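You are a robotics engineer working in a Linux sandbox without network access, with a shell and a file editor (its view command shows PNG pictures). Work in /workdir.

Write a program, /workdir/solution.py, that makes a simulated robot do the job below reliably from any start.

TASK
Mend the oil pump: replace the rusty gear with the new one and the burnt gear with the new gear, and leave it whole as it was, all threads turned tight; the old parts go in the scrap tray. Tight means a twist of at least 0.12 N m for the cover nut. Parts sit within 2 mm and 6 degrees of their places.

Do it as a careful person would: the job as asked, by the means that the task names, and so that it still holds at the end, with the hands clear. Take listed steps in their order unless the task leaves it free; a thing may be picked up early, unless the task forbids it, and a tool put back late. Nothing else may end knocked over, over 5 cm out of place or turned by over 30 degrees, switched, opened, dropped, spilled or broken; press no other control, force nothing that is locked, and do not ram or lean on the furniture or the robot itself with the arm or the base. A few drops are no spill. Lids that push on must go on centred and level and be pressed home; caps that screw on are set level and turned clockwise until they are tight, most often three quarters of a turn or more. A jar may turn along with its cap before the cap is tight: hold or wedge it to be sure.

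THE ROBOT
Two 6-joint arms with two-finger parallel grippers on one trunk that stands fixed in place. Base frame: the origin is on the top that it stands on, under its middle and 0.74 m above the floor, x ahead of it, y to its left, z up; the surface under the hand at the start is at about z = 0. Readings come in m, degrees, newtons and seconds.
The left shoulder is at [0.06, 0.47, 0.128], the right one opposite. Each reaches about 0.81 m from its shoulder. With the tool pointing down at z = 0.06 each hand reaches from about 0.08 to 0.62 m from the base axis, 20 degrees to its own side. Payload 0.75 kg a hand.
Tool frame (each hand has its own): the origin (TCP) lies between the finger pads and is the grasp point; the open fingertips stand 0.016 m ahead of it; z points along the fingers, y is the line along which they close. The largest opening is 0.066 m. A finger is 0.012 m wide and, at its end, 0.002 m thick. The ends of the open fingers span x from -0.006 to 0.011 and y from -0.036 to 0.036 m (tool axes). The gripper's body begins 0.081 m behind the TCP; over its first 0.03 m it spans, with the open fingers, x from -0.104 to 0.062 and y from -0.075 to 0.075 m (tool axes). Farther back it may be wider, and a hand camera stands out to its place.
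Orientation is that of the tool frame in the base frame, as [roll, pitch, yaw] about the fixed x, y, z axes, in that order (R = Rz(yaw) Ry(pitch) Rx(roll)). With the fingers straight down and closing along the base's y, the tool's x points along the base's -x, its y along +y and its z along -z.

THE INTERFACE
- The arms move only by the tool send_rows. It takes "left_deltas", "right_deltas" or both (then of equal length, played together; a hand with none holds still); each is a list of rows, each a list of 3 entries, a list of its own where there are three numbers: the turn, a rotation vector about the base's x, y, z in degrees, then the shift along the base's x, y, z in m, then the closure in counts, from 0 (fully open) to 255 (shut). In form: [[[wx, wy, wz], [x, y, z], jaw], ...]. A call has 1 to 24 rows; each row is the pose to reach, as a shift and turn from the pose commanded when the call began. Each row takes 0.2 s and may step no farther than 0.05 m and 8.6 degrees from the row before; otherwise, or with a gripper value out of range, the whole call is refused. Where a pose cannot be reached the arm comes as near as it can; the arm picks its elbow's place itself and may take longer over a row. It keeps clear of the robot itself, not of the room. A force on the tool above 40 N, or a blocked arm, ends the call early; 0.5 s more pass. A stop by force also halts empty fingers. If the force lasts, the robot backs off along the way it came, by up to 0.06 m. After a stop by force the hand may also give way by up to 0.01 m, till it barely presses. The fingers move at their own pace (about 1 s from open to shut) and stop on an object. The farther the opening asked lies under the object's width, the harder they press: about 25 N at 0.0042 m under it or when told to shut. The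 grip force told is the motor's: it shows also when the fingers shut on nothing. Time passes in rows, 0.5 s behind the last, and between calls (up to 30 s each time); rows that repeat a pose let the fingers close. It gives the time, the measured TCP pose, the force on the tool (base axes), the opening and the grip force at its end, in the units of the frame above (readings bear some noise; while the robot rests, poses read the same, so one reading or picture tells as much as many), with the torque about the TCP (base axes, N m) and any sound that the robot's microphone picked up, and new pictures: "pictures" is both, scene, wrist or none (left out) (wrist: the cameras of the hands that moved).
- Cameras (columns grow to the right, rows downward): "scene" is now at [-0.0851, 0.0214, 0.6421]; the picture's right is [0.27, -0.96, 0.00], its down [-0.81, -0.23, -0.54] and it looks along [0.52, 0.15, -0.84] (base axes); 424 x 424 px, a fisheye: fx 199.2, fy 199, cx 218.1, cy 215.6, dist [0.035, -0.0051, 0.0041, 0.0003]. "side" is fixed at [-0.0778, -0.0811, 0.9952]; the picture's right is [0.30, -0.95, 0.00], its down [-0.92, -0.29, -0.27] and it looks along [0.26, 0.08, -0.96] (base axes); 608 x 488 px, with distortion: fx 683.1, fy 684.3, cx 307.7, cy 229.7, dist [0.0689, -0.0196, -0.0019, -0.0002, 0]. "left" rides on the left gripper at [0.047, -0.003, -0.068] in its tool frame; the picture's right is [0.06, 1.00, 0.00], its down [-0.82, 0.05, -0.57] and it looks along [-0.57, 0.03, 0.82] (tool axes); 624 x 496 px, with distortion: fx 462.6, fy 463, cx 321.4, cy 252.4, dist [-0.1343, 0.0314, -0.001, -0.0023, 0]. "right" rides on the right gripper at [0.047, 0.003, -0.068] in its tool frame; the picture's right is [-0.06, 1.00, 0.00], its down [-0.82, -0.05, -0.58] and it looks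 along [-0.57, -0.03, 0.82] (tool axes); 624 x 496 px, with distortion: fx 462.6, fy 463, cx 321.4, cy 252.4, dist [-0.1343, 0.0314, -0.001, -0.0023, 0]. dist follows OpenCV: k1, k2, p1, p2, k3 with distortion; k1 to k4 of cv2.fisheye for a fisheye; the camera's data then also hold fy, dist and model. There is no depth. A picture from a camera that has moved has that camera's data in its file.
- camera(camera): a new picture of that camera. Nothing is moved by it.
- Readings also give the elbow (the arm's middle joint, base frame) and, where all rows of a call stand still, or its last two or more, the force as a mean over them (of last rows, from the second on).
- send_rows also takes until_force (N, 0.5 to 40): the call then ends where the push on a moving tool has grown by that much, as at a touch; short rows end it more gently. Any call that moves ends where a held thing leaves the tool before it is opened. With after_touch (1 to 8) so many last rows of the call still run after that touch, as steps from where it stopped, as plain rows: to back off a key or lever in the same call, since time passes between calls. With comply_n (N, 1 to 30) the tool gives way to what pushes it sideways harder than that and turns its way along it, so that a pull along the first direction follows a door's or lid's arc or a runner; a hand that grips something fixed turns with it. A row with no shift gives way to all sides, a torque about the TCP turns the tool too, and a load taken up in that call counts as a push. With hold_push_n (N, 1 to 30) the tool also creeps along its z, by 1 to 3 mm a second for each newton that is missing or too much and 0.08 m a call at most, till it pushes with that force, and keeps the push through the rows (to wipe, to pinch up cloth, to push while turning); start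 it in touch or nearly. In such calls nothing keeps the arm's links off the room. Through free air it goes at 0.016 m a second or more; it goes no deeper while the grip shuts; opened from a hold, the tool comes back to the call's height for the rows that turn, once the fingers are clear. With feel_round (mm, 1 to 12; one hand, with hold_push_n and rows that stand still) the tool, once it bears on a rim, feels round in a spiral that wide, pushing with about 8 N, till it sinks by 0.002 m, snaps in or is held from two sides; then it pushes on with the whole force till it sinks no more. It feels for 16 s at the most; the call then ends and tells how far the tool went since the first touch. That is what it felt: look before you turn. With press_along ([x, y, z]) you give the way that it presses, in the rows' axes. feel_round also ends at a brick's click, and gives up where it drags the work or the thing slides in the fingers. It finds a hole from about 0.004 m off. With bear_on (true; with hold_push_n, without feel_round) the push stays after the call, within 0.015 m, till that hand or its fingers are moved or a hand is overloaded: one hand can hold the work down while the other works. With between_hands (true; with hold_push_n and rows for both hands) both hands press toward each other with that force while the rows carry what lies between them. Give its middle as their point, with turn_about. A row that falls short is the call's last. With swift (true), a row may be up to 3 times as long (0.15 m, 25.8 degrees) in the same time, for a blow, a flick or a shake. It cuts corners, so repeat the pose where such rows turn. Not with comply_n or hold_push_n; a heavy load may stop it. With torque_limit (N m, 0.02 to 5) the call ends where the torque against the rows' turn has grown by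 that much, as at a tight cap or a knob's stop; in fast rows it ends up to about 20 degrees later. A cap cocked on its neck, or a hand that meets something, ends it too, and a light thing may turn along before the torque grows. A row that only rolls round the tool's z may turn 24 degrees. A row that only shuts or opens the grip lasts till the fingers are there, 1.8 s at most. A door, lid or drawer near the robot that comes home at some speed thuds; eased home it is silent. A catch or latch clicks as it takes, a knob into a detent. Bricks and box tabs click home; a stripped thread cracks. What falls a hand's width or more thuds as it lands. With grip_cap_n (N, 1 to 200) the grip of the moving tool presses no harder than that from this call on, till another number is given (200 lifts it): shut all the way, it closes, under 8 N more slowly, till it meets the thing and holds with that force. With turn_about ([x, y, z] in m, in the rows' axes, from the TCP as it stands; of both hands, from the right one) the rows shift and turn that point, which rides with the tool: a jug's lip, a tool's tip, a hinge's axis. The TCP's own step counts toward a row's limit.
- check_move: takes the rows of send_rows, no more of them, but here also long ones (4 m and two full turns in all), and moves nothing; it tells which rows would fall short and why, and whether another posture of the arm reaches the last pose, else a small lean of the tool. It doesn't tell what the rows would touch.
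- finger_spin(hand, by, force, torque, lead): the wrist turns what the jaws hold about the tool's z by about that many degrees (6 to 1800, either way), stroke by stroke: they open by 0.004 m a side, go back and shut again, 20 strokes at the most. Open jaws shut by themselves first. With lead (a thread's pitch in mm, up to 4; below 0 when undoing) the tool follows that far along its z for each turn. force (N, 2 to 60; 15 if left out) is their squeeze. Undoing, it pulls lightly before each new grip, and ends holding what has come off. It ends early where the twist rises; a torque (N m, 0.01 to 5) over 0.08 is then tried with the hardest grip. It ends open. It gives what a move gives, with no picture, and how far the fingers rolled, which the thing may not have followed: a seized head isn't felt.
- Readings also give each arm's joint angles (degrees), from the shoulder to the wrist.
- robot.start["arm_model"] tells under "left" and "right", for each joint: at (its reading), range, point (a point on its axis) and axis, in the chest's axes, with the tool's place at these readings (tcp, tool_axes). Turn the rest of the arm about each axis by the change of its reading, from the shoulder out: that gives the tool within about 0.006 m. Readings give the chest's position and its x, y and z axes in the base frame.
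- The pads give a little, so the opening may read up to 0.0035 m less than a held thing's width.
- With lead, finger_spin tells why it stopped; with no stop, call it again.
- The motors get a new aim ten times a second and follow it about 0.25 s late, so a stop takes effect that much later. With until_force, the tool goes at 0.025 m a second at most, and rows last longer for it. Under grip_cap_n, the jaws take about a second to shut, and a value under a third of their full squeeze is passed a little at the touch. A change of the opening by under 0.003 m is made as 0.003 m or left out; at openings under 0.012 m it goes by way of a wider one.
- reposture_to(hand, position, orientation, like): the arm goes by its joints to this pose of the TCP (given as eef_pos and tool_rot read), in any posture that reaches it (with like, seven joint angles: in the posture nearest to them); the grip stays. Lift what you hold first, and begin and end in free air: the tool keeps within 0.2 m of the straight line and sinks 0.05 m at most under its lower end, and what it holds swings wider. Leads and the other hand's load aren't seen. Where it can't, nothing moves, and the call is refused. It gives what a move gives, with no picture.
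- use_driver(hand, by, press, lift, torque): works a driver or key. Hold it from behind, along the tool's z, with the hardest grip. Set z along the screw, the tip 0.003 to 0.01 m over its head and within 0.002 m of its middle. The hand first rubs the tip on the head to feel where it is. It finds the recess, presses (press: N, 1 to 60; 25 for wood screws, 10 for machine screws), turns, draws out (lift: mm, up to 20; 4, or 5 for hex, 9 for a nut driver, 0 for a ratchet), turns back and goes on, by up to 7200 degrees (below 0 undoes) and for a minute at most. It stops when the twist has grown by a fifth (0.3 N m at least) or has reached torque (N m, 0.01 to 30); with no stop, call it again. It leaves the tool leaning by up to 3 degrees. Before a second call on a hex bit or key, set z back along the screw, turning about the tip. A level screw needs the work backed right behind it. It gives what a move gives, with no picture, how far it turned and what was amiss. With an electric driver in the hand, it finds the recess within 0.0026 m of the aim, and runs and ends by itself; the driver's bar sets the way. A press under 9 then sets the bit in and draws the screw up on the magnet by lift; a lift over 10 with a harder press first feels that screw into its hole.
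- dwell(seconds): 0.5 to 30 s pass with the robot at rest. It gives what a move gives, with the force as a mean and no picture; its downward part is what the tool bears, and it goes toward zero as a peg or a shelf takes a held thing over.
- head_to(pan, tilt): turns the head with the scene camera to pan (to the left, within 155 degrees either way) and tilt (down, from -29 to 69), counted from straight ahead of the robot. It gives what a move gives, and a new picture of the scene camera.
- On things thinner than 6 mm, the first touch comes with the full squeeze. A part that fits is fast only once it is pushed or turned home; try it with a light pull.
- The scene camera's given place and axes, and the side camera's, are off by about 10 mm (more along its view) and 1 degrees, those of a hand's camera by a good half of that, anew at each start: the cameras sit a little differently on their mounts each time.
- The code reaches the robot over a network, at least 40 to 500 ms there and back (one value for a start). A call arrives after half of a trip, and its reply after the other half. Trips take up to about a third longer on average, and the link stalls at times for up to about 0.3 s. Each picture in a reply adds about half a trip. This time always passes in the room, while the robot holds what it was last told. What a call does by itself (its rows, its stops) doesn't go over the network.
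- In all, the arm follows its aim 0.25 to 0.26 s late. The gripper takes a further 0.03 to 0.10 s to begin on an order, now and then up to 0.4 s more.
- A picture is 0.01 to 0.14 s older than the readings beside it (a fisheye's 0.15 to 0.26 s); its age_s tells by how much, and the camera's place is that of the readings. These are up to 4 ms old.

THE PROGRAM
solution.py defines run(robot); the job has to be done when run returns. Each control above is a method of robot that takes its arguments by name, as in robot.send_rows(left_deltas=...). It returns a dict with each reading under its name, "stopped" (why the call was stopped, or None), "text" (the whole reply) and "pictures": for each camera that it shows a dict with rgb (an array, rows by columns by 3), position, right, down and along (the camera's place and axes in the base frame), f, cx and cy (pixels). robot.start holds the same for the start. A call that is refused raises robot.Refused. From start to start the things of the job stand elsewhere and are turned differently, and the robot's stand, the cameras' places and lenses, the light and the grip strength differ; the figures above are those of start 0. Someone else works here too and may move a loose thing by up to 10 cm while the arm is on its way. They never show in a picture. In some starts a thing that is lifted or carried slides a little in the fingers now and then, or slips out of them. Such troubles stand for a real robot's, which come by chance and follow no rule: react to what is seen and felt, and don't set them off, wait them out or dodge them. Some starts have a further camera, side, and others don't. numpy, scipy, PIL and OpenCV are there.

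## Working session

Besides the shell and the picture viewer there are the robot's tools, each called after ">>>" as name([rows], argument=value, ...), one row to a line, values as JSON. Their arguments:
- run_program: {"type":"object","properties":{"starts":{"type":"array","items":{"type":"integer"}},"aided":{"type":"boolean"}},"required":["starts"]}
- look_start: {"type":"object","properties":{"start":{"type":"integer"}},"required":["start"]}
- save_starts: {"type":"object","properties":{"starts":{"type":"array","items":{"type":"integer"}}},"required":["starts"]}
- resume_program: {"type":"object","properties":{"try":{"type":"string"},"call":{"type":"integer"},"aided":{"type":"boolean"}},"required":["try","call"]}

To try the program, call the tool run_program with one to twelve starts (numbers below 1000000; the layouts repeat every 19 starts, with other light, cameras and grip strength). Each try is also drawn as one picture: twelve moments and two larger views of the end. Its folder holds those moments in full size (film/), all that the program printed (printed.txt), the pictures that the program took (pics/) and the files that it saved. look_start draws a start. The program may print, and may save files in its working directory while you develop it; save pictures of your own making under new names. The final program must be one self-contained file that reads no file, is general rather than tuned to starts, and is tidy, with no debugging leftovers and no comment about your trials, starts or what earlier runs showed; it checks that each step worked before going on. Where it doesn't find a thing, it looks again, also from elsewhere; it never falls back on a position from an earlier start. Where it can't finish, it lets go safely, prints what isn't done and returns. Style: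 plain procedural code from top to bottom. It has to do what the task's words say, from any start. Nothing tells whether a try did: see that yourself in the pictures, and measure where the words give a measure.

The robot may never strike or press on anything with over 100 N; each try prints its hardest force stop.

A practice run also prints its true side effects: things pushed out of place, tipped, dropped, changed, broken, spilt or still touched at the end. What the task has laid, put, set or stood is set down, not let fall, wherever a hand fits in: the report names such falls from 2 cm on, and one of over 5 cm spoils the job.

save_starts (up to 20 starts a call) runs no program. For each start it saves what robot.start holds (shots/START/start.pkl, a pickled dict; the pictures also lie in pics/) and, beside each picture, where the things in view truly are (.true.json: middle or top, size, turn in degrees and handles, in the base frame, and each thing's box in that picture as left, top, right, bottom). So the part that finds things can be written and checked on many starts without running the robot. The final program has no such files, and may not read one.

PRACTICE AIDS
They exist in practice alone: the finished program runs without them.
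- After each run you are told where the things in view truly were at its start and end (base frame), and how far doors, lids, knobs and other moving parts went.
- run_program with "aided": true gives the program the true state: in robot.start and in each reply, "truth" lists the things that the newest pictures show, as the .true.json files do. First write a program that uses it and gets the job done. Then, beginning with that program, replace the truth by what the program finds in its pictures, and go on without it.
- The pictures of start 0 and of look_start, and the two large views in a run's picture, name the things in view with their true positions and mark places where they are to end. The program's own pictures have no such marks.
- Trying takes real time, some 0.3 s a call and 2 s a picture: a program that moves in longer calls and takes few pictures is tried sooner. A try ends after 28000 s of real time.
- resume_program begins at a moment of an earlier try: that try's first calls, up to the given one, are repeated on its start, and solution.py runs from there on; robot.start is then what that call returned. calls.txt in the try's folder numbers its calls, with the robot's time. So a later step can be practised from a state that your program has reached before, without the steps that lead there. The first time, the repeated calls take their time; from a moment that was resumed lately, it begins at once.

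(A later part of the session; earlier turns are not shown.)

```bash
cd /workdir && cat src/52_map.py src/55_survey.py src/50_calib.py
```

```text
# ---------------------------------------------------------------- a map of the bench

CELL = 3 * MM
CELLS = np.mgrid[-0.06:0.72:CELL, -0.63:0.42:CELL, 0:1][..., 0].transpose(1, 2, 0)
TALL = ("leaflet", "pump", "pole foot", "pole collar", "pole", "base", "left base")
TRAY_HALVES, TRAY_RIM, TRAY_FLOOR = np.array([85, 60]) * MM, 28 * MM, 4 * MM


def mat_colour(views):
    """The mat's red, green and blue, as shares of its green."""
    red, green, blue = np.vstack([view["smooth"][::4, ::4].reshape(-1, 3) for view in views]).T
    teal = (red < 0.88 * green) & (blue > 0.88 * green) & (blue < 1.35 * green) & (green > 50)
    if teal.sum() < 1000:
        raise Stuck("the bench is not to be seen")
    return np.array([np.median(red[teal] / green[teal]), 1.0, np.median(blue[teal] / green[teal])])


def tints(view):
    """For each pixel, by how much it is redder and bluer than the mat."""
    logs = np.log(cv2.GaussianBlur(view["smooth"], (0, 0), 0.8) / view["mat"] + 5)
    return logs[..., ::2] - logs[..., 1:2]


def stuffs(tint):
    """What each pixel or cell is made of, to judge by its tint."""
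    red, blue = tint[..., 0], tint[..., 1]
    return dict(mat=(np.abs(red) < 0.13) & (np.abs(blue) < 0.1), red=red > 0.8,
                steel=(red > 0.14) & (red < 0.62) & (blue > -0.25), yellow=(red > 0.3) & (red < 0.8) & (blue < -0.28))


def screen(arm, view, names):
    """A mask of the fingers, their load and the named solids."""
    rows, columns = view["hidden"].shape
    ways = rays(view, np.mgrid[2:columns:4, 2:rows:4].reshape(2, -1).T - 0.5)
    hit = np.zeros(len(ways), bool)
    for planes in (arm["room"][name]["planes"] for name in names if name in arm["room"]):
        slopes = ways @ planes[:, :3].T + 1e-12
        meets = (3 * MM - planes @ view["pose"][:, 3]) / slopes
        hit |= np.where(slopes < 0, meets, 0).max(1) < np.where(slopes > 0, meets, np.inf).min(1)
    mask = cv2.resize(hit.reshape(-1, len(range(2, rows, 4))).T.astype(np.uint8), (columns, rows)) | view["hidden"]
    for ball in arm["load"]:
        cover_up(view, mask, apply(view["tool"], ball[:3] + ball[3] * np.r_[np.eye(3), -np.eye(3)]))
    return mask


def bench_map(arm, views, height):
    """What each cell at this height is made of, by the median of the views that show it."""
    cells, layers = CELLS + height * Z, []
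    for view in views:
        pixels, eye = project(view, cells), view["pose"][:3, 3]
        far = np.linalg.norm(cells - eye, axis=-1)
        seen = (pixels > 1).all(-1) & (pixels < np.array(view["hidden"].shape[::-1]) - 2).all(-1)
        seen &= ((cells - eye) @ view["pose"][:3, 2] > 0.6 * far) & (eye[2] > 0.45 * far)
        seen &= sample(screen(arm, view, TALL), pixels) == 0
        layers.append(np.where(seen[..., None], sample(tints(view), pixels), np.inf))
    layers = np.sort(layers, 0)
    count = np.isfinite(layers).sum(0)
    middle = np.take_along_axis(layers, (np.maximum(count - 1, 0) // 2)[None], 0)[0]
    made_of = stuffs(np.where(count > 0, middle, np.nan))
    mat = np.argwhere(depth_in(made_of["mat"]) > 12 * MM)
    on_mat = footprint(CELLS[tuple(mat.T)], 6 * MM) if len(mat) > 2 else count[..., 0] < 0
    return dict(made_of, seen=count[..., 0] > 0, on_mat=on_mat)


def footprint(points, margin=0.0):
    """The cells under a convex thing."""
    mask = np.zeros(CELLS.shape[:2], np.uint8)
    hull = cv2.convexHull(((points[:, :2] - CELLS[0, 0, :2]) / CELL)[:, ::-1].round().astype(np.int32))
    cv2.fillConvexPoly(mask, hull, 1)
    return depth_in(mask == 0) <= margin


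def depth_in(mask):
    """For each cell, how far it lies inside the mask."""
    return cv2.distanceTransform(mask.astype(np.uint8), cv2.DIST_L2, 5) * CELL


def largest_patch(mask):
    """The pose, long side along x, and the half sides of the rectangle round a mask's largest patch."""
    mask = cv2.morphologyEx(mask.astype(np.uint8), cv2.MORPH_OPEN, np.ones((3, 3)))
    _, labels, stats, _ = cv2.connectedComponentsWithStats(cv2.dilate(mask, np.ones((5, 5))))
    if len(stats) < 2:
        return None, np.zeros(2)
    points = CELLS[(labels == 1 + stats[1:, 4].argmax()) & (mask > 0)][:, :2]
    centre, sides, angle = cv2.minAreaRect((points / MM).astype(np.float32))
    yaw = (angle + 90 * (sides[1] > sides[0])) * DEG
    return flat_pose(centre[0] * MM, centre[1] * MM, 0, yaw), (np.sort(sides)[::-1] * MM + CELL) / 2


def block(frame, halves, height):
    return apply(frame, np.vstack([box((0, 0), *halves, z) for z in (0, height)]))


def peaks(depth, least, apart):
    """The places of a map's peaks, highest first."""
    depth, places = depth.copy(), []
    while depth.max() > least:
        top = CELLS.reshape(-1, 3)[depth.argmax()]
        near = np.linalg.norm(CELLS - top, axis=-1) < apart
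        places.append(CELLS[near & (depth > 0.8 * depth.max())].mean(0))
        depth[near] = 0
    return places


def lumps(arm, made_of, kind, ignore=()):
    """Places within reach, and off the known things, where a lump like a part of this kind lies."""
    stuff = np.any([made_of[name] for name in kind["stuffs"]], 0)
    for name, thing in arm["room"].items():
        if name not in ignore:
            stuff &= ~footprint(thing["points"], 3 * MM)
    span = np.hypot(*np.mgrid[-40:41, -40:41]) * CELL / kind["size"]
    surround = ((span > 1.1) & (span < 1.5)).astype(np.float32)
    alone = cv2.filter2D(stuff.astype(np.float32), -1, surround / surround.sum()) < 0.2
    in_reach = np.linalg.norm(CELLS - SHOULDER, axis=-1) < 0.66
    return peaks(depth_in(stuff) * (alone & in_reach & made_of["on_mat"]), 0.275 * kind["size"], 1.1 * kind["size"])


# ---------------------------------------------------------------- finding the things on the bench

LOOKOUTS = ((-5, 0.18, -15), (-5, 0.34, -15), (20, 0.34, -15), (25, 0.18, -15), (45, 0.32, -15), (60, 0.18, -15),
            (95, 0.18, -15), (88, 0.33, -15), (66, 0.34, -15), (75, 0.48, 5))        # bearing, reach, lean


def tuck(arm):
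    """Draws a hand straight back from whatever stands ahead, then to its own side."""
    side, (_, y, z) = np.sign(arm["points"][0, 1]), tool_at(arm)[:3, 3]
    glide(arm, hand_pose((0.24, y + 0.03 * side, np.clip(z, 0.235, 0.28)), 0))
    glide(arm, hand_pose((0.26, 0.47 * side, 0.24), 0))


def spot_leaflet(view):
    """The leaflet's pose from its white outline; None if it is not in the picture."""
    rim = along(LEAFLET_FACE, 35 * MM)[0]
    outward = unit(rim - LEAFLET_FACE.mean(0))
    places = np.mgrid[0.2:0.7:0.01, -0.35:0.35:0.01, 0:1].reshape(3, -1).T
    best = (0.0, None)
    for yaw in np.arange(-32, 33, 4) * DEG:
        inside, outside = (sample(view["layers"]["white"], project(view, places[:, None] + (rim + step * outward) @ turn(yaw * Z).T))
                           for step in (-8 * MM, 14 * MM))
        scores = np.clip((inside - outside) / (inside + outside + 10), -0.2, 0.2).mean(1)
        best = max(best, (scores.max(), flat_pose(*places[scores.argmax()], yaw)), key=lambda entry: entry[0])
    if best[0] < 0.1:
        return None
    found = fit([view], leaflet_shape, best[1], [0.02, 0.02, 0.01, 0.02, 0.02, 0.1], (6, 4, 3))
    trace("leaflet", best[0], found["share"])
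    return flat_pose(*found["pose"][:2, 3], 0, yaw_of(found["pose"]))


def find_leaflet(robot):
    for pan, tilt in ((-5, 50), (15, 60), (-25, 60)):
        picture = robot.head_to(pan=pan, tilt=tilt)["pictures"]["scene"]
        leaflet = spot_leaflet(make_view(picture, camera_pose(picture)))
        if leaflet is not None:
            return leaflet
    return None


def survey(arm, height):
    """Pictures of the whole bench within reach."""
    views = []
    for bearing, reach, lean in LOOKOUTS:
        goals = (polar_pose(bearing, reach - back, height, 0, lean) for back in (0, 0.04, 0.08))
        if any(room_at(arm, goal) > 15 * MM and try_travel(arm, goal) for goal in goals):
            views.append(look(arm))
    return views


def note_pump_bulk(arm, pump, top):
    body = np.vstack([OUTLINE, OUTLINE + top * Z, PORTS])
    arm["room"]["pump"] = solid(apply(pump, body), 1 * MM)
    arm["room"]["plate"] = solid(apply(pump, np.vstack([box((0, 0), 70 * MM, 85 * MM, z) for z in (0, 15 * MM)])), 2 * MM)
    for index, stud in enumerate(STUDS):
        arm["room"][f"stud {index + 1}"] = solid(apply(pump, post(stud, 4 * MM, COVER_FOOT, STUD_TOP)), 1 * MM)


def find_pump(arm):
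    """Looks over the bench until it sees the pump; gives the pump's pose and the pictures."""
    views = []
    for height in (0.22, 0.18):
        views += survey(arm, height)
        if not arm["finger_sights"] and measure_fingers(arm, views):
            arm["mount"] = inverse(arm["finger_sights"][-1]["pose"])
        sights = [(view, spot_pump(place_view(arm, view))) for view in views]
        sights = [(view, found) for view, found in sights if found is not None]
        trace("sights", len(views), [(round(s[1]["share"], 2), s[1]["count"]) for s in sights])
        if sights and arm["finger_sights"]:
            for view, found in sights:
                note_pump(arm, place_view(arm, view), found)
            return calibrate(arm, sights[0][1]["pose"]), views
    raise Stuck("the pump is not to be found")


def note_leaflet(arm, leaflet, views):
    """Corrects the leaflet's pose by the hand camera's pictures, so that the arm may go nearer to it."""
    views = [dict(view, hidden=screen(arm, view, ("pump", "pole"))) for view in views]
    found = fit(views, leaflet_shape, leaflet, [0.02, 0.02, 1e-4, 1e-4, 1e-4, 0.05], (60, 40, 25, 15, 8, 5, 3))
    trace("leaflet fit", found["share"], found["count"], difference(found["pose"], leaflet) * S6)
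    if found["count"] > 40:
        arm["room"]["leaflet"] = solid(apply(found["pose"], LEAFLET), 10 * MM)


def note_bench(job, views):
    """Notes where the mat is free, and the rack and the loose gears as things to keep clear of."""
    arm = job["arm"]
    for name in ("rack", *job["lumps"]):
        arm["room"].pop(name, None)
    made_of = bench_map(arm, views, GEAR["middle"])
    job["free"] = cv2.morphologyEx(made_of["mat"].astype(np.uint8), cv2.MORPH_CLOSE, np.ones((3, 3))) > 0
    rack, halves = largest_patch(made_of["yellow"] & made_of["on_mat"])
    if 15 * MM < halves[1] < 50 * MM and halves[0] < 100 * MM:
        arm["room"]["rack"] = solid(block(rack, halves, 20 * MM), 2 * MM)
    job["lumps"] = {f"lump {index}": place for index, place in enumerate(lumps(arm, made_of, GEAR))}
    for name, place in job["lumps"].items():
        arm["room"][name] = solid(post(place, 26 * MM, 0, GEAR_TOP), 4 * MM)
    trace("bench: rack", None if rack is None else rack[:2, 3] * 1e3, halves * 1e3, "lumps", np.array(list(job["lumps"].values())) * 1e3)


def note_tray(job, views):
    """Finds the tray in these pictures, or else in further ones; gives the area that things in it take up."""
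    arm = job["arm"]
    likely = np.degrees(np.arctan2(*(job["tray"][:3, 3] - SHOULDER)[1::-1])) if "tray" in job else 78
    further = [(likely + swing, reach, lean) for swing in (0, 10, -10, -20, 20) for reach, lean in ((0.5, 8), (0.54, 22))]
    while True:
        red = bench_map(arm, views, 0.6 * TRAY_RIM)["red"] if views else np.zeros(CELLS.shape[:2], bool)
        tray, halves = largest_patch(red)
        trace("tray", None if tray is None else tray[:2, 3] * 1e3, halves * 1e3, len(views))
        if (np.abs(halves - TRAY_HALVES - 8 * MM) < 14 * MM).all():
            job["tray"], arm["room"]["tray"] = tray, solid(block(tray, TRAY_HALVES, TRAY_RIM), 3 * MM)
            filled = footprint(block(tray, TRAY_HALVES - 8 * MM, 0)) & ~red
            return cv2.morphologyEx(filled.astype(np.uint8), cv2.MORPH_OPEN, np.ones((6, 6))).sum() * CELL ** 2
        if not further:
            raise Stuck("the scrap tray is not to be found")
        bearing, reach, lean = further.pop(0)
        if try_travel(arm, polar_pose(bearing, reach, 0.2, 0, lean)):
            views = [*views, look(arm)]


def tray_in_place(job):
    """Whether a picture from just above the tray shows its red where it is noted, and not beside that."""
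    made_of = bench_map(job["arm"], [look(job["arm"])], 0.6 * TRAY_RIM)
    inside = footprint(block(job["tray"], TRAY_HALVES - 12 * MM, 0)) & made_of["seen"]
    outside = ~footprint(block(job["tray"], TRAY_HALVES + 28 * MM, 0))
    trace("tray check", inside.sum(), (made_of["red"] & inside).sum(), (made_of["red"] & outside).sum(), made_of["red"].sum())
    return (made_of["mat"] & inside).sum() <= 0.15 * inside.sum() and (made_of["red"] & outside).sum() <= 0.1 * made_of["red"].sum() + 20


# ---------------------------------------------------------------- calibration against the pump and the fingers

def brass_spots(view):
    """Middles and areas of the brass patches in a picture."""
    red, green, blue = cv2.split(cv2.GaussianBlur(view["smooth"], (0, 0), 0.7) + 5)
    mask = ((blue < 0.6 * red) & (green > 0.52 * red) & (blue < 0.78 * green) & (red > 45)).astype(np.uint8)
    mask = cv2.morphologyEx(mask, cv2.MORPH_CLOSE, np.ones((5, 5)))
    spots = []
    for contour in cv2.findContours(mask, cv2.RETR_EXTERNAL, cv2.CHAIN_APPROX_NONE)[0]:
        moments = cv2.moments(cv2.convexHull(contour))
        if moments["m00"] > 60:
            spots.append([moments["m10"] / moments["m00"], moments["m01"] / moments["m00"], moments["m00"]])
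    return np.reshape(spots, (-1, 3))


def spot_pump(view):
    """The pump's pose from the triangle of its nuts, confirmed by its edges; None if it is not in the picture."""
    spots = brass_spots(view)
    places = on_level(view, spots[:, :2], 0.064) if len(spots) else []
    nuts = np.c_[STUDS, np.full(3, 0.064)]
    best = None
    for trio in itertools.permutations(range(len(spots)), 3):
        a, b, c = places[list(trio)]
        sides = np.linalg.norm([a - b, a - c, b - c], axis=1) / [0.094, 0.086, 0.086]
        if np.abs(sides - 1).max() > 0.25 or np.cross(b - a, c - a)[2] < 0:
            continue
        yaw = np.arctan2(*(a - b)[1::-1]) - np.pi / 2
        guess = flat_pose(*((a + b + c) / 3 + 0.006 * heading(yaw))[:2], 0, yaw)
        change = least_squares(lambda d: np.r_[(project(view, apply(nudged(guess, d), nuts)) - spots[list(trio), :2]).ravel(),
                                               d[2] / 0.02, d[3:5] / 0.08], np.zeros(6)).x
        found = fit([view], closed_pump_shape, nudged(guess, change), [0.02] * 3 + [0.1] * 3, (16, 12, 8, 5, 3, 3))
        if found["share"] > 0.7 and found["count"] > 100 and (best is None or found["count"] > best["count"]):
            best = found
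    return best


def measure_fingers(arm, views):
    """Notes the tool's pose before the camera, from the fingers' edges in the mean of pictures with one opening."""
    bare = make_view(dict(views[0], rgb=np.mean([view["rgb"] for view in views], 0)), np.eye(4))
    shape, guess = finger_shape(views[0]["gap"]), inverse(arm["mount"])
    best, contrast = None, 0.0
    for depth in np.arange(-15, 16, 3) * MM:
        start = shifted(guess, depth * Z)
        start = shifted(start, slide(bare, shape, start, 70))
        found = fit([bare], shape, guess, [0.01] * 3 + [0.012] * 3, (10, 6, 3, 3), start)
        steps = edge_profiles(bare, shape, found["pose"], 1)[3]
        if found["share"] > 0.85 and steps.max(1).mean() > contrast:
            best, contrast = found, steps.max(1).mean()
    if best is not None:
        arm["finger_sights"].append(best)
    return best is not None


def root(information, floor):
    """Weights for a measured pose, whose errors are at least those of the floor."""
    spread = np.linalg.inv(information + 1e-3 * np.eye(6)) + np.diag(np.square(floor))
    return np.linalg.cholesky(np.linalg.inv(spread)).T


def note_pump(arm, view, found):
    arm["pump_sights"].append((view["q"], inverse(view["pose"]) @ found["pose"],
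                               root(found["information"], [0.15 * MM] * 3 + [0.08 * DEG] * 3)))


def calibrate(arm, pump):
    """Fits the joints' offsets, the camera's mount and the pump's pose to all that was seen; gives the pump's pose."""
    fingers = [(found["pose"], root(found["information"], [0.15 * MM] * 3 + [0.2 * DEG] * 3))
               for found in arm["finger_sights"]]
    spread = np.r_[np.full(5, 2.5 * DEG), 3 * MM, np.full(3, 6 * MM), np.full(3, 0.6 * DEG), 1, 1, 10]

    def adopt(values):
        arm["offsets"], arm["rise"] = np.r_[0, values[:5]], values[5]
        arm["mount"] = nudged(arm["told_mount"], values[6:12])
        return flat_pose(pump[0, 3] + values[12], pump[1, 3] + values[13], 0, yaw_of(pump) + values[14])

    def misses(values):
        trial, parts = adopt(values), [values / spread]
        for q, seen, weights in arm["pump_sights"]:
            parts.append(weights @ difference(inverse(tool_at(arm, q) @ arm["mount"] @ seen) @ trial, np.eye(4)))
        for seen, weights in fingers:
            parts.append(weights @ difference(inverse(arm["mount"] @ seen), np.eye(4)))
        return np.concatenate(parts)

    start = np.r_[arm["offsets"][1:], arm["rise"], difference(arm["mount"], arm["told_mount"]), 0, 0, 0]
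    result = least_squares(misses, start, x_scale=np.minimum(spread, 0.02), loss="soft_l1", f_scale=2.5)
    arm["misfit"] = np.sqrt(np.mean(result.fun[15:] ** 2))
    return adopt(result.x)


def calibrate_at_pump(arm, pump):
    """Looks at the pump from many sides, which tells the arm's errors and the pump's true pose."""
    views = []
    for yaw, back, height, lean in ((-60, 10, 150, 0), (-30, 30, 140, 0), (0, 0, 140, -14), (0, 50, 130, 8), (30, 30, 160, 0),
                                    (55, 0, 140, 18), (70, 30, 140, 0), (100, 10, 140, 12), (130, 0, 140, 0), (180, 10, 140, 0)):
        goal = hand_pose(pump[:3, 3] - back * MM * heading(yaw * DEG) + height * MM * Z, yaw * DEG, lean * DEG)
        if room_at(arm, goal) < ROOMY or not try_travel(arm, goal):
            continue
        views.append(look(arm))
        start = shifted(pump, slide(views[-1], closed_pump_shape, pump, 30))
        found = fit(views[-1:], closed_pump_shape, pump, [0.01] * 3 + [0.05] * 3, (10, 6, 4, 3), start)
        if found["share"] > 0.65 and found["count"] > 70:
            note_pump(arm, views[-1], found)
            pump = calibrate(arm, pump)
    trace("calibrated", np.degrees(arm["offsets"]), arm["rise"], arm["mount"][:3, 3] * 1e3, pump[:2, 3], yaw_of(pump) / DEG, arm["misfit"])
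    if len(arm["pump_sights"]) < 4:
        raise Stuck("the pump could not be measured")
    return pump, views
```

```bash
cd /workdir && cat src/30_vision.py src/40_shapes.py; cat tools/env.py tools/tr.sh tools/ed.py; cat exp/common.py | head -30
```

```text
# ---------------------------------------------------------------- pictures

def project(view, points):
    """Pixels of points of the world."""
    local = apply(inverse(view["pose"]), points)
    k = view["dist"]
    if view["model"] == "fisheye":
        off = np.maximum(np.hypot(local[..., 0], local[..., 1]), 1e-9)
        angle = np.arctan2(off, local[..., 2])
        scale = angle * np.polyval([k[3], k[2], k[1], k[0], 1], angle ** 2) / off
        u, v = local[..., 0] * scale, local[..., 1] * scale
    else:
        depth = np.maximum(local[..., 2], 0.7 * np.hypot(local[..., 0], local[..., 1]) + 1e-6)
        x, y = local[..., 0] / depth, local[..., 1] / depth
        r = x * x + y * y
        scale = 1 + r * (k[0] + r * (k[1] + r * k[4]))
        u = x * scale + 2 * k[2] * x * y + k[3] * (r + 2 * x * x)
        v = y * scale + k[2] * (r + 2 * y * y) + 2 * k[3] * x * y
    return np.stack([view["f"] * u + view["cx"], view["fy"] * v + view["cy"]], -1)


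def rays(view, pixels):
    matrix = np.array([[view["f"], 0, view["cx"]], [0, view["fy"], view["cy"]], [0, 0, 1.0]])
    undistort = cv2.fisheye.undistortPoints if view["model"] == "fisheye" else cv2.undistortPoints
    flat = undistort(np.array(pixels, float).reshape(-1, 1, 2), matrix, np.array(view["dist"], float)).reshape(-1, 2)
    return np.c_[flat, np.ones(len(flat))] @ view["pose"][:3, :3].T


def on_level(view, pixels, height):
    """The points at this height that these pixels show."""
    ways, eye = rays(view, pixels), view["pose"][:3, 3]
    return eye + ways * ((height - eye[2]) / np.minimum(ways[:, 2:], -0.05))


def sample(image, pixels):
    pixels = np.asarray(pixels, np.float32)
    return cv2.remap(image, pixels[..., 0], pixels[..., 1], cv2.INTER_LINEAR, borderMode=cv2.BORDER_REPLICATE)


def make_view(picture, frame, mat=(1, 1, 1)):
    """A picture with its camera's pose and its layers; mat is the colour that the layer "warm" takes as neutral."""
    smooth = cv2.GaussianBlur(picture["rgb"].astype(np.float32), (0, 0), 0.7)
    red, green, blue = cv2.split(smooth)
    layers = dict(red=red, blue=blue, grey=(red + green + blue) / 3, white=smooth.min(2),
                  warm=red / np.float32(mat[0]) - blue / np.float32(mat[2]))
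    return dict(picture, pose=frame, smooth=smooth, mat=np.float32(mat), layers=layers, hidden=np.zeros(red.shape, np.uint8))


def look(arm):
    """A picture of the hand camera, with its true pose and with the fingers masked."""
    send(arm, [arm["aim"]], pictures="wrist")
    return place_view(arm, dict(arm["reply"]["pictures"][arm["hand"]], q=arm["q"], gap=arm["gap"]))


def place_view(arm, picture):
    tool = tool_at(arm, picture["q"])
    view = dict(make_view(picture, tool @ arm["mount"], arm["mat"]), tool=tool)
    for side in (-1, 1):
        tip, heel, inner, outer = finger_corners(view["gap"], side)
        bend = tip + 1.3 * (outer - tip)
        corners = project(view, apply(view["tool"], [bend, tip, heel, inner]))
        edge = corners[0, 0] + 700 * side
        low = corners[2] + 3 * (corners[3] - corners[2])
        outline = np.vstack([[edge, corners[0, 1] - 45], corners[:3], low, [edge, low[1]]]).astype(np.int32)
        cv2.fillPoly(view["hidden"], [outline], 1)
        cv2.polylines(view["hidden"], [outline], True, 1, 12)
    return view


def cover_up(view, mask, points, margin=4):
    """Adds the outline of a convex thing to a mask."""
    hull = cv2.convexHull(project(view, points).astype(np.int32))
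    cv2.fillConvexPoly(mask, hull, 1)
    if margin:
        cv2.polylines(mask, [hull], True, 1, 2 * margin)
    return mask


def in_sight(view, points, mask):
    pixels = project(view, points)
    seen = ((pixels > 4) & (pixels < np.array(mask.shape[::-1]) - 5)).all(1)
    column, row = pixels[seen].round().astype(int).T
    seen[seen] = mask[row, column] == 0
    return seen


# ---------------------------------------------------------------- fitting shapes to the edges in pictures
# A shape is a function of the eye's place in the thing's frame. It gives groups of edge points, each with its
# direction (the thing lies to the left), the layer that shows it, the sign of the step in that layer from
# outside to inside (0 for either) and the convex solids that may hide it.

def ring(centre, radius, height, count=24, phase=0.0):
    angles = phase + np.arange(count) * 2 * np.pi / count
    return np.c_[centre[0] + radius * np.cos(angles), centre[1] + radius * np.sin(angles), np.full(count, height)]


def box(centre, half_x, half_y, height):
    return np.array([[centre[0] + a * half_x, centre[1] + b * half_y, height]
                     for a, b in ((1, 1), (-1, 1), (-1, -1), (1, -1))])


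def post(centre, radius, low, high):
    return np.vstack([ring(centre, radius, low, 12), ring(centre, radius, high, 12)])


def along(corners, spacing, closed=True):
    """Points and directions along the sides of a polygon."""
    points, ways = [], []
    for a, b in zip(corners if closed else corners[:-1], np.roll(corners, -1, 0)):
        count = max(1, int(np.linalg.norm(b - a) / spacing))
        points.append(a + (0.05 + 0.9 * (np.arange(count)[:, None] + 0.5) / count) * (b - a))
        ways.append(np.tile(unit(b - a), (count, 1)))
    return np.vstack(points), np.vstack(ways)


def around(centre, radius, height, count=24):
    return ring(centre, radius, height, count), ring((0, 0), 1, 0, count, np.pi / 2)


def facing(edge, eye, sign, least=0.0):
    """The part of a level edge whose wall faces the eye (sign 1) or is turned from it (sign -1)."""
    points, ways = edge
    keep = sign * (np.cross(ways, Z) * unit(eye - points)).sum(1) > least
    return points[keep], ways[keep]


def edges(edge, layer, sign, behind=()):
    return dict(points=edge[0], ways=edge[1], layer=layer, sign=sign, behind=behind)


def edge_profiles(view, shape, frame, span):
    """For each visible edge point: the point, its pixel, its normal and the contrast across it at each offset."""
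    offsets = np.arange(-span - 1, span + 1.01, 0.5)
    found, masks = [], {}
    for group in shape(apply(inverse(frame), view["pose"][:3, 3])):
        if id(group["behind"]) not in masks:
            mask = view["hidden"].copy()
            for solid in group["behind"]:
                cover_up(view, mask, apply(frame, solid))
            masks[id(group["behind"])] = mask
        seen = in_sight(view, apply(frame, group["points"]), masks[id(group["behind"])])
        if not seen.any():
            continue
        points = group["points"][seen]
        pixels = project(view, apply(frame, points))
        ways = unit(project(view, apply(frame, points + 1e-4 * group["ways"][seen])) - pixels)
        normals = np.c_[-ways[:, 1], ways[:, 0]]
        spots = pixels[:, None] + offsets[None, :, None] * normals[:, None]
        values = sum(sample(view["layers"][group["layer"]], spots + k * ways[:, None]) for k in (-1.5, 0, 1.5)) / 3
        light = sample(view["layers"]["grey"], spots).mean(1, keepdims=True) + 15
        steps = (values[:, :-4] - values[:, 4:]) / light
        found.append((points, pixels, normals, steps * group["sign"] if group["sign"] else np.abs(steps)))
    if not found:
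        return np.zeros((0, 3)), np.zeros((0, 2)), np.zeros((0, 2)), np.zeros((0, len(offsets) - 4))
    return [np.concatenate(part) for part in zip(*found)]


def edge_matches(view, shape, frame, span):
    """Edge points, the pixels where the picture shows them, their normals, and how many were looked for."""
    points, pixels, normals, steps = edge_profiles(view, shape, frame, span)
    offsets = np.arange(-span, span + 0.01, 0.5)[1:-1]
    middle = steps[:, 1:-1]
    peaks = (middle >= steps[:, :-2]) & (middle > steps[:, 2:]) & (middle > 0.04)
    scores = np.where(peaks, np.abs(middle) ** 0.7 * np.exp(-0.8 * (offsets / span) ** 2), 0)
    keep = np.flatnonzero(scores.max(1, initial=0) > 0)
    best = scores[keep].argmax(1)
    a, b, c = (steps[keep, best + k] for k in range(3))
    shift = offsets[best] + 0.25 * (a - c) / np.minimum(a - 2 * b + c, -1e-6)
    return points[keep], pixels[keep] + shift[:, None] * normals[keep], normals[keep], len(points)


def slide(view, shape, frame, span):
    """The shift across the line of sight, of up to span pixels, that best lays the shape on the picture."""
    points, _, normals, steps = edge_profiles(view, shape, frame, span)
    if len(points) < 8:
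        return np.zeros(3)
    steps = cv2.dilate(np.clip(steps, 0, 0.25).astype(np.float32), np.ones((1, 7)))
    steps = cv2.blur(steps, (5, 1))
    grid = np.mgrid[-span:span + 1, -span:span + 1].reshape(2, -1).T
    grid = grid[np.hypot(*grid.T) <= span]
    columns = np.clip((2 * (grid @ normals.T + span)).round().astype(int), 0, steps.shape[1] - 1)
    best = grid[steps[np.arange(len(points)), columns].sum(1).argmax()]
    depth = apply(inverse(view["pose"]) @ frame, points)[:, 2].mean()
    return view["pose"][:3, :2] @ best * depth / view["f"]


def fit(views, shape, guess, spread, spans=(8, 5, 3, 3), start=None, glow=1e-3):
    """The pose of a thing from its edges. spread: how far off the guess may be, in the thing's own axes;
    glow: by how many pixels the picture may show its outline grown or shrunk.

    Gives the pose, the share and number of edge points that it explains, and the fit's information matrix."""
    frame, grown = guess if start is None else start, 0.0
    spread = np.maximum(np.r_[spread, glow], 1e-6)
    share, count, information = 0.0, 0, np.zeros((7, 7))
    for span in spans:
        matches = [edge_matches(view, shape, frame, span) for view in views]
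        if sum(len(match[0]) for match in matches) < 6:
            return dict(pose=frame, share=0.0, count=0, information=np.zeros((6, 6)))

        def misses(trial):
            return grown + np.concatenate([((project(view, apply(trial, points)) - pixels) * normals).sum(1)
                                           for view, (points, pixels, normals, _) in zip(views, matches)])

        for _ in range(4):
            miss = misses(frame)
            slopes = np.transpose([misses(frame @ nudged(np.eye(4), 1e-6 * d)) - miss for d in np.eye(6)]) / 1e-6
            slopes = np.c_[slopes, np.ones(len(miss))]
            weights = 1 / (1 + (miss / max(span / 4, 1.0)) ** 2) ** 2
            information = slopes.T @ (slopes * weights[:, None])
            strayed = np.r_[difference(inverse(guess) @ frame, np.eye(4)), grown]
            step = np.linalg.solve(information + np.diag(spread ** -2), slopes.T @ (weights * miss) + strayed / spread ** 2)
            frame, grown = frame @ nudged(np.eye(4), -step[:6]), grown - step[6]
        count = int((np.abs(misses(frame)) < 1.2).sum())
        share = count / sum(match[3] for match in matches)
    return dict(pose=frame, share=share, count=count, information=information[:6, :6], grown=grown)


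# ---------------------------------------------------------------- the shapes of the things
# The pump's frame stands on the bench under the middle of its plate, with x toward the single stud.

STUDS = np.array([[-30, 47], [-30, -47], [42, 0]]) * MM
PLATE_TOP = 9.6 * MM
COVER_FOOT, COVER_TOP, BOSS_TOP = 48 * MM, 56 * MM, 73 * MM
NUT_HEIGHT, NUT_CORNER, NUT_FLANGE, NUT_BORE = 13 * MM, 8.18 * MM, 8.85 * MM, 4.28 * MM
COVER_HOLE, STUD_TOP = 4.8 * MM, 65 * MM
GEAR_UNDER, GEAR_FACE, GEAR_TOP, GEAR_TIP, SHAFT, TOOTH = 12 * MM, 32 * MM, 52 * MM, 21 * MM, 6 * MM, 36 * DEG
GEAR_FOOT, GEAR_APART = 16 * MM, 36.4 * MM
BOLTS = [((57.9, 72.9), -39), ((57.9, -72.9), -1), ((-57.9, 72.9), 1), ((-57.9, -72.9), -19)]
HALF_OUTLINE = np.array([[49.6, 7.1], [20.6, 38.4], [11.2, 44.6], [-27.6, 57.1], [-37.4, 54.4], [-40.8, 47]]) * MM
OUTLINE = np.c_[np.vstack([HALF_OUTLINE, HALF_OUTLINE[::-1] * [1, -1]]), np.zeros(12)]
PORTS = np.vstack([box((-46 * MM, 0), 8 * MM, 12 * MM, z) for z in (15 * MM, 40 * MM)])
LEAFLET_FACE = np.array([[0, 210, 0], [0, -210, 0], [124, -210, 265], [124, 210, 265]]) * MM
LEAFLET = np.vstack([LEAFLET_FACE, LEAFLET_FACE[:2] + 193 * MM * X])


def finger_corners(gap, side):
    """In the tool's frame: both corners of a fingertip, a point on its inner edge and one on its outer edge."""
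    corners = np.array([[8.8, 0.0, 16.17], [-1.42, -0.14, 15.83], [-18.16, 4.6, -30], [13.6, 13.35, -10]]) * MM
    return (corners + gap / 2 * Y) * [1, side, 1]


def finger_shape(gap):
    groups = []
    for side in (-1, 1):
        tip, heel, inner, outer = finger_corners(gap, side)
        points, ways = along(np.array([outer, tip, heel, inner]), 1.5 * MM, closed=False)
        groups.append(edges((points, side * ways), "grey", -1))
    return lambda eye: groups


def plate_edges(eye):
    behind = [np.vstack([1.04 * OUTLINE + z * Z for z in (PLATE_TOP, COVER_TOP)]), PORTS,
              np.vstack([post(stud, NUT_FLANGE, COVER_TOP, BOSS_TOP) for stud in STUDS])]
    groups = [edges(facing(along(box((0, 0), 69.57 * MM, 84.57 * MM, PLATE_TOP), 5 * MM), eye, -1), "blue", -1, behind),
              edges(along(box((-61.96 * MM, 0), 5.68 * MM, 30.16 * MM, PLATE_TOP), 3 * MM), "red", 1, behind)]
    for centre, phase in BOLTS:
        head = ring(np.array(centre) * MM, 7.13 * MM, 14.83 * MM, 6, phase * DEG)
        groups.append(edges(along(head, 2.3 * MM), "red", 1, behind))
    return groups


def cover_edges(eye):
    behind = [post(stud, NUT_FLANGE, COVER_TOP, COVER_TOP + NUT_HEIGHT) for stud in STUDS]
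    behind.append(np.vstack([box((0, 0), 12 * MM, 30 * MM, z) for z in (COVER_TOP, BOSS_TOP)]))
    return [edges(facing(along(OUTLINE + COVER_TOP * Z, 3.5 * MM), eye, -1, 0.1), "red", 1, behind)]


def closed_pump_shape(eye):
    bores = [edges(around(stud, NUT_BORE, COVER_TOP + NUT_HEIGHT, 16), "grey", -1) for stud in STUDS]
    return plate_edges(eye) + cover_edges(eye) + bores


def cover_shape(eye):
    """The cover alone, with its frame in the middle of its underside."""
    top = (COVER_TOP - COVER_FOOT) * Z
    behind = [np.vstack([box((0, 0), 12 * MM, 30 * MM, z - COVER_FOOT) for z in (COVER_TOP, BOSS_TOP)])]
    holes = [edges(around(stud, COVER_HOLE, top[2], 20), "red", -1, behind) for stud in STUDS]
    return holes + [edges(facing(along(OUTLINE + top, 3 * MM), eye, -1, 0.1), "red", 1, behind),
                    edges(facing(along(OUTLINE, 3 * MM), eye, 1, 0.1), "red", 1, behind)]


def nut_shape(eye):
    """A nut, with its frame under its flange and x toward a corner."""
    corners = ring((0, 0), NUT_CORNER, NUT_HEIGHT, 6)
    return [edges(around((0, 0), NUT_BORE, NUT_HEIGHT, 24), "warm", -1),
            edges(facing(along(corners, 1 * MM), eye, -1, 0.03), "warm", 1),
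            edges(facing(along(corners, 1 * MM), eye, 1, 0.03), "red", 0),
            edges(facing(around((0, 0), NUT_FLANGE, 0, 48), eye, 1, 0.1), "warm", 1)]


def gear_outline(height):
    flank = np.array([[13.35, -2.1], [16.2, -2.6], [18.3, -2.35], [21.1, -0.95]]) * MM
    tooth = np.c_[np.vstack([flank, flank[::-1] * [1, -1]]), np.full(8, height)]
    return np.vstack([tooth @ turn(k * TOOTH * Z).T for k in range(10)])


def gear_shape(eye, layer="warm", sign=1):
    """A gear, with its frame under the short end of its shaft and x along a tooth."""
    if eye[2] > (GEAR_UNDER + GEAR_FACE) / 2:
        face, end, flip = GEAR_FACE, GEAR_TOP, 1
    else:
        face, end, flip = GEAR_UNDER, 0.0, -1
    points, ways = along(gear_outline(face), 1.3 * MM)
    rim = around((0, 0), SHAFT - 1.15 * MM, end, 20)
    return [edges((points, flip * ways), layer, sign, [post((0, 0), SHAFT - 0.5 * MM, face, end)]), edges(rim, "grey", 0)]


def leaflet_shape(eye):
    """The leaflet, with its frame in the middle of its front foot and x toward its back."""
    return [edges(along(LEAFLET_FACE, 12 * MM), "white", 1)]


# dev: exec the src parts into this namespace, helpers for offline work on logs
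import glob,pickle,sys
exec(''.join(open(f).read() for f in sorted(glob.glob('/workdir/src/[0-9]*.py'))))
np.set_printoptions(precision=2,suppress=True,linewidth=220)
def trace(*a): print(*[('%.3f'%x) if isinstance(x,(float,np.floating)) else x for x in a])
def state(*a): pass
def checkpoint(*a): pass
def load(r):
    L=pickle.load(open(f'/workdir/runs/{r}/log.pkl','rb'))
    for i,e in enumerate(L):
        if 'right_eef_pos' not in e: L[i]={**{k:v for k,v in L[i-1].items() if k not in('pictures','truth')},**e}
    return L
import io
class Unpk(pickle.Unpickler):
    def persistent_load(s, n): return globals()[n]
def check(r,name):
    c=pickle.load(open(f'/workdir/runs/{r}/check.pkl','rb'))[name][1]
    return Unpk(io.BytesIO(c)).load() if isinstance(c,bytes) else c
def pic(e,c='right'):
    p=dict(e['pictures'][c]); p['rgb']=cv2.imdecode(p['png'],1); return p
def save(f,rgb): cv2.imwrite(f,np.ascontiguousarray(np.clip(rgb,0,255).astype(np.uint8)[...,::-1]))
def view_of(arm,e):
    arm.setdefault('mat',np.ones(3)); take_reading(arm,e); return place_view(arm,dict(pic(e,arm['hand']),q=arm['q'],gap=arm['gap']))
def montage(T,cols,f='/workdir/tmp/a.png',sc=1):
    T=[cv2.resize(t,None,fx=sc,fy=sc,interpolation=cv2.INTER_AREA if sc<1 else cv2.INTER_CUBIC) for t in T]
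    h=max(t.shape[0] for t in T);w=max(t.shape[1] for t in T)
    W=np.zeros((h*((len(T)+cols-1)//cols),w*cols,3),np.uint8)
    for k,t in enumerate(T): W[h*(k//cols):h*(k//cols)+t.shape[0],w*(k%cols):w*(k%cols)+t.shape[1]]=np.clip(t,0,255)
    save(f,W)
def ortho(v,frame,z,x0,x1,y0,y1,res):
    Xg,Yg=np.meshgrid(np.arange(x1,x0,-res),np.arange(y1,y0,-res),indexing='ij')
    return sample(v['rgb'],project(v,apply(frame,np.stack([Xg,Yg,np.full_like(Xg,z)],-1))))
def overlay(v,shape,frame,sc=2,im=None):
    if im is None: im=cv2.resize(v['rgb'],None,fx=sc,fy=sc,interpolation=cv2.INTER_CUBIC)
    for p in edge_profiles(v,shape,frame,2)[1]: cv2.circle(im,tuple(((p+.5)*sc-.5).round().astype(int)),1,(0,255,0),-1)
    return im
S6=np.array([1e3,1e3,1e3,57.3,57.3,57.3])
def views_of(arm,L,a,b): return [view_of(arm,L[i]) for i in range(a,min(b,len(L))) if 'right' in L[i]['pictures']]
def audit(*a): pass
#!/bin/bash
# tr.sh run from to [grep -v pattern]
awk -F'[][|]' -v a=${2:-0} -v b=${3:-99999} '$2>=a && $2<=b' /workdir/runs/$1/trace.txt | grep -v "${4:-lower\|CHECKP\|resettle\|TEXT}" | sed 's/|[0-9]*\]/]/; s/np.float[0-9]*//g' | cut -c1-190
def sub(f,a,b):
    f='/workdir/src/'+f; s=open(f).read(); assert s.count(a)==1,(f,a,s.count(a)); open(f,'w').write(s.replace(a,b))
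def cut(f,a,b,new):
    """replace from marker a up to (not including) marker b (None: the end)"""
    f='/workdir/src/'+f; s=open(f).read(); assert s.count(a)==1,(f,a,s.count(a)); i=s.index(a); j=len(s) if b is None else s.index(b,i+1); open(f,'w').write(s[:i]+new+s[j:])
def tr(arm,name):
    return [(t['centre'],t['yaw'],t['tilt']) for t in arm['reply'].get('truth',[]) if name in t['name'] and 'centre' in t]
def tip_pose(p,z,yaw=0,dx=0): return hand_pose(np.array((p[0],p[1],z+TIP))+dx*heading(yaw),yaw)
S6=np.array([1e3,1e3,1e3,57.3,57.3,57.3])
```

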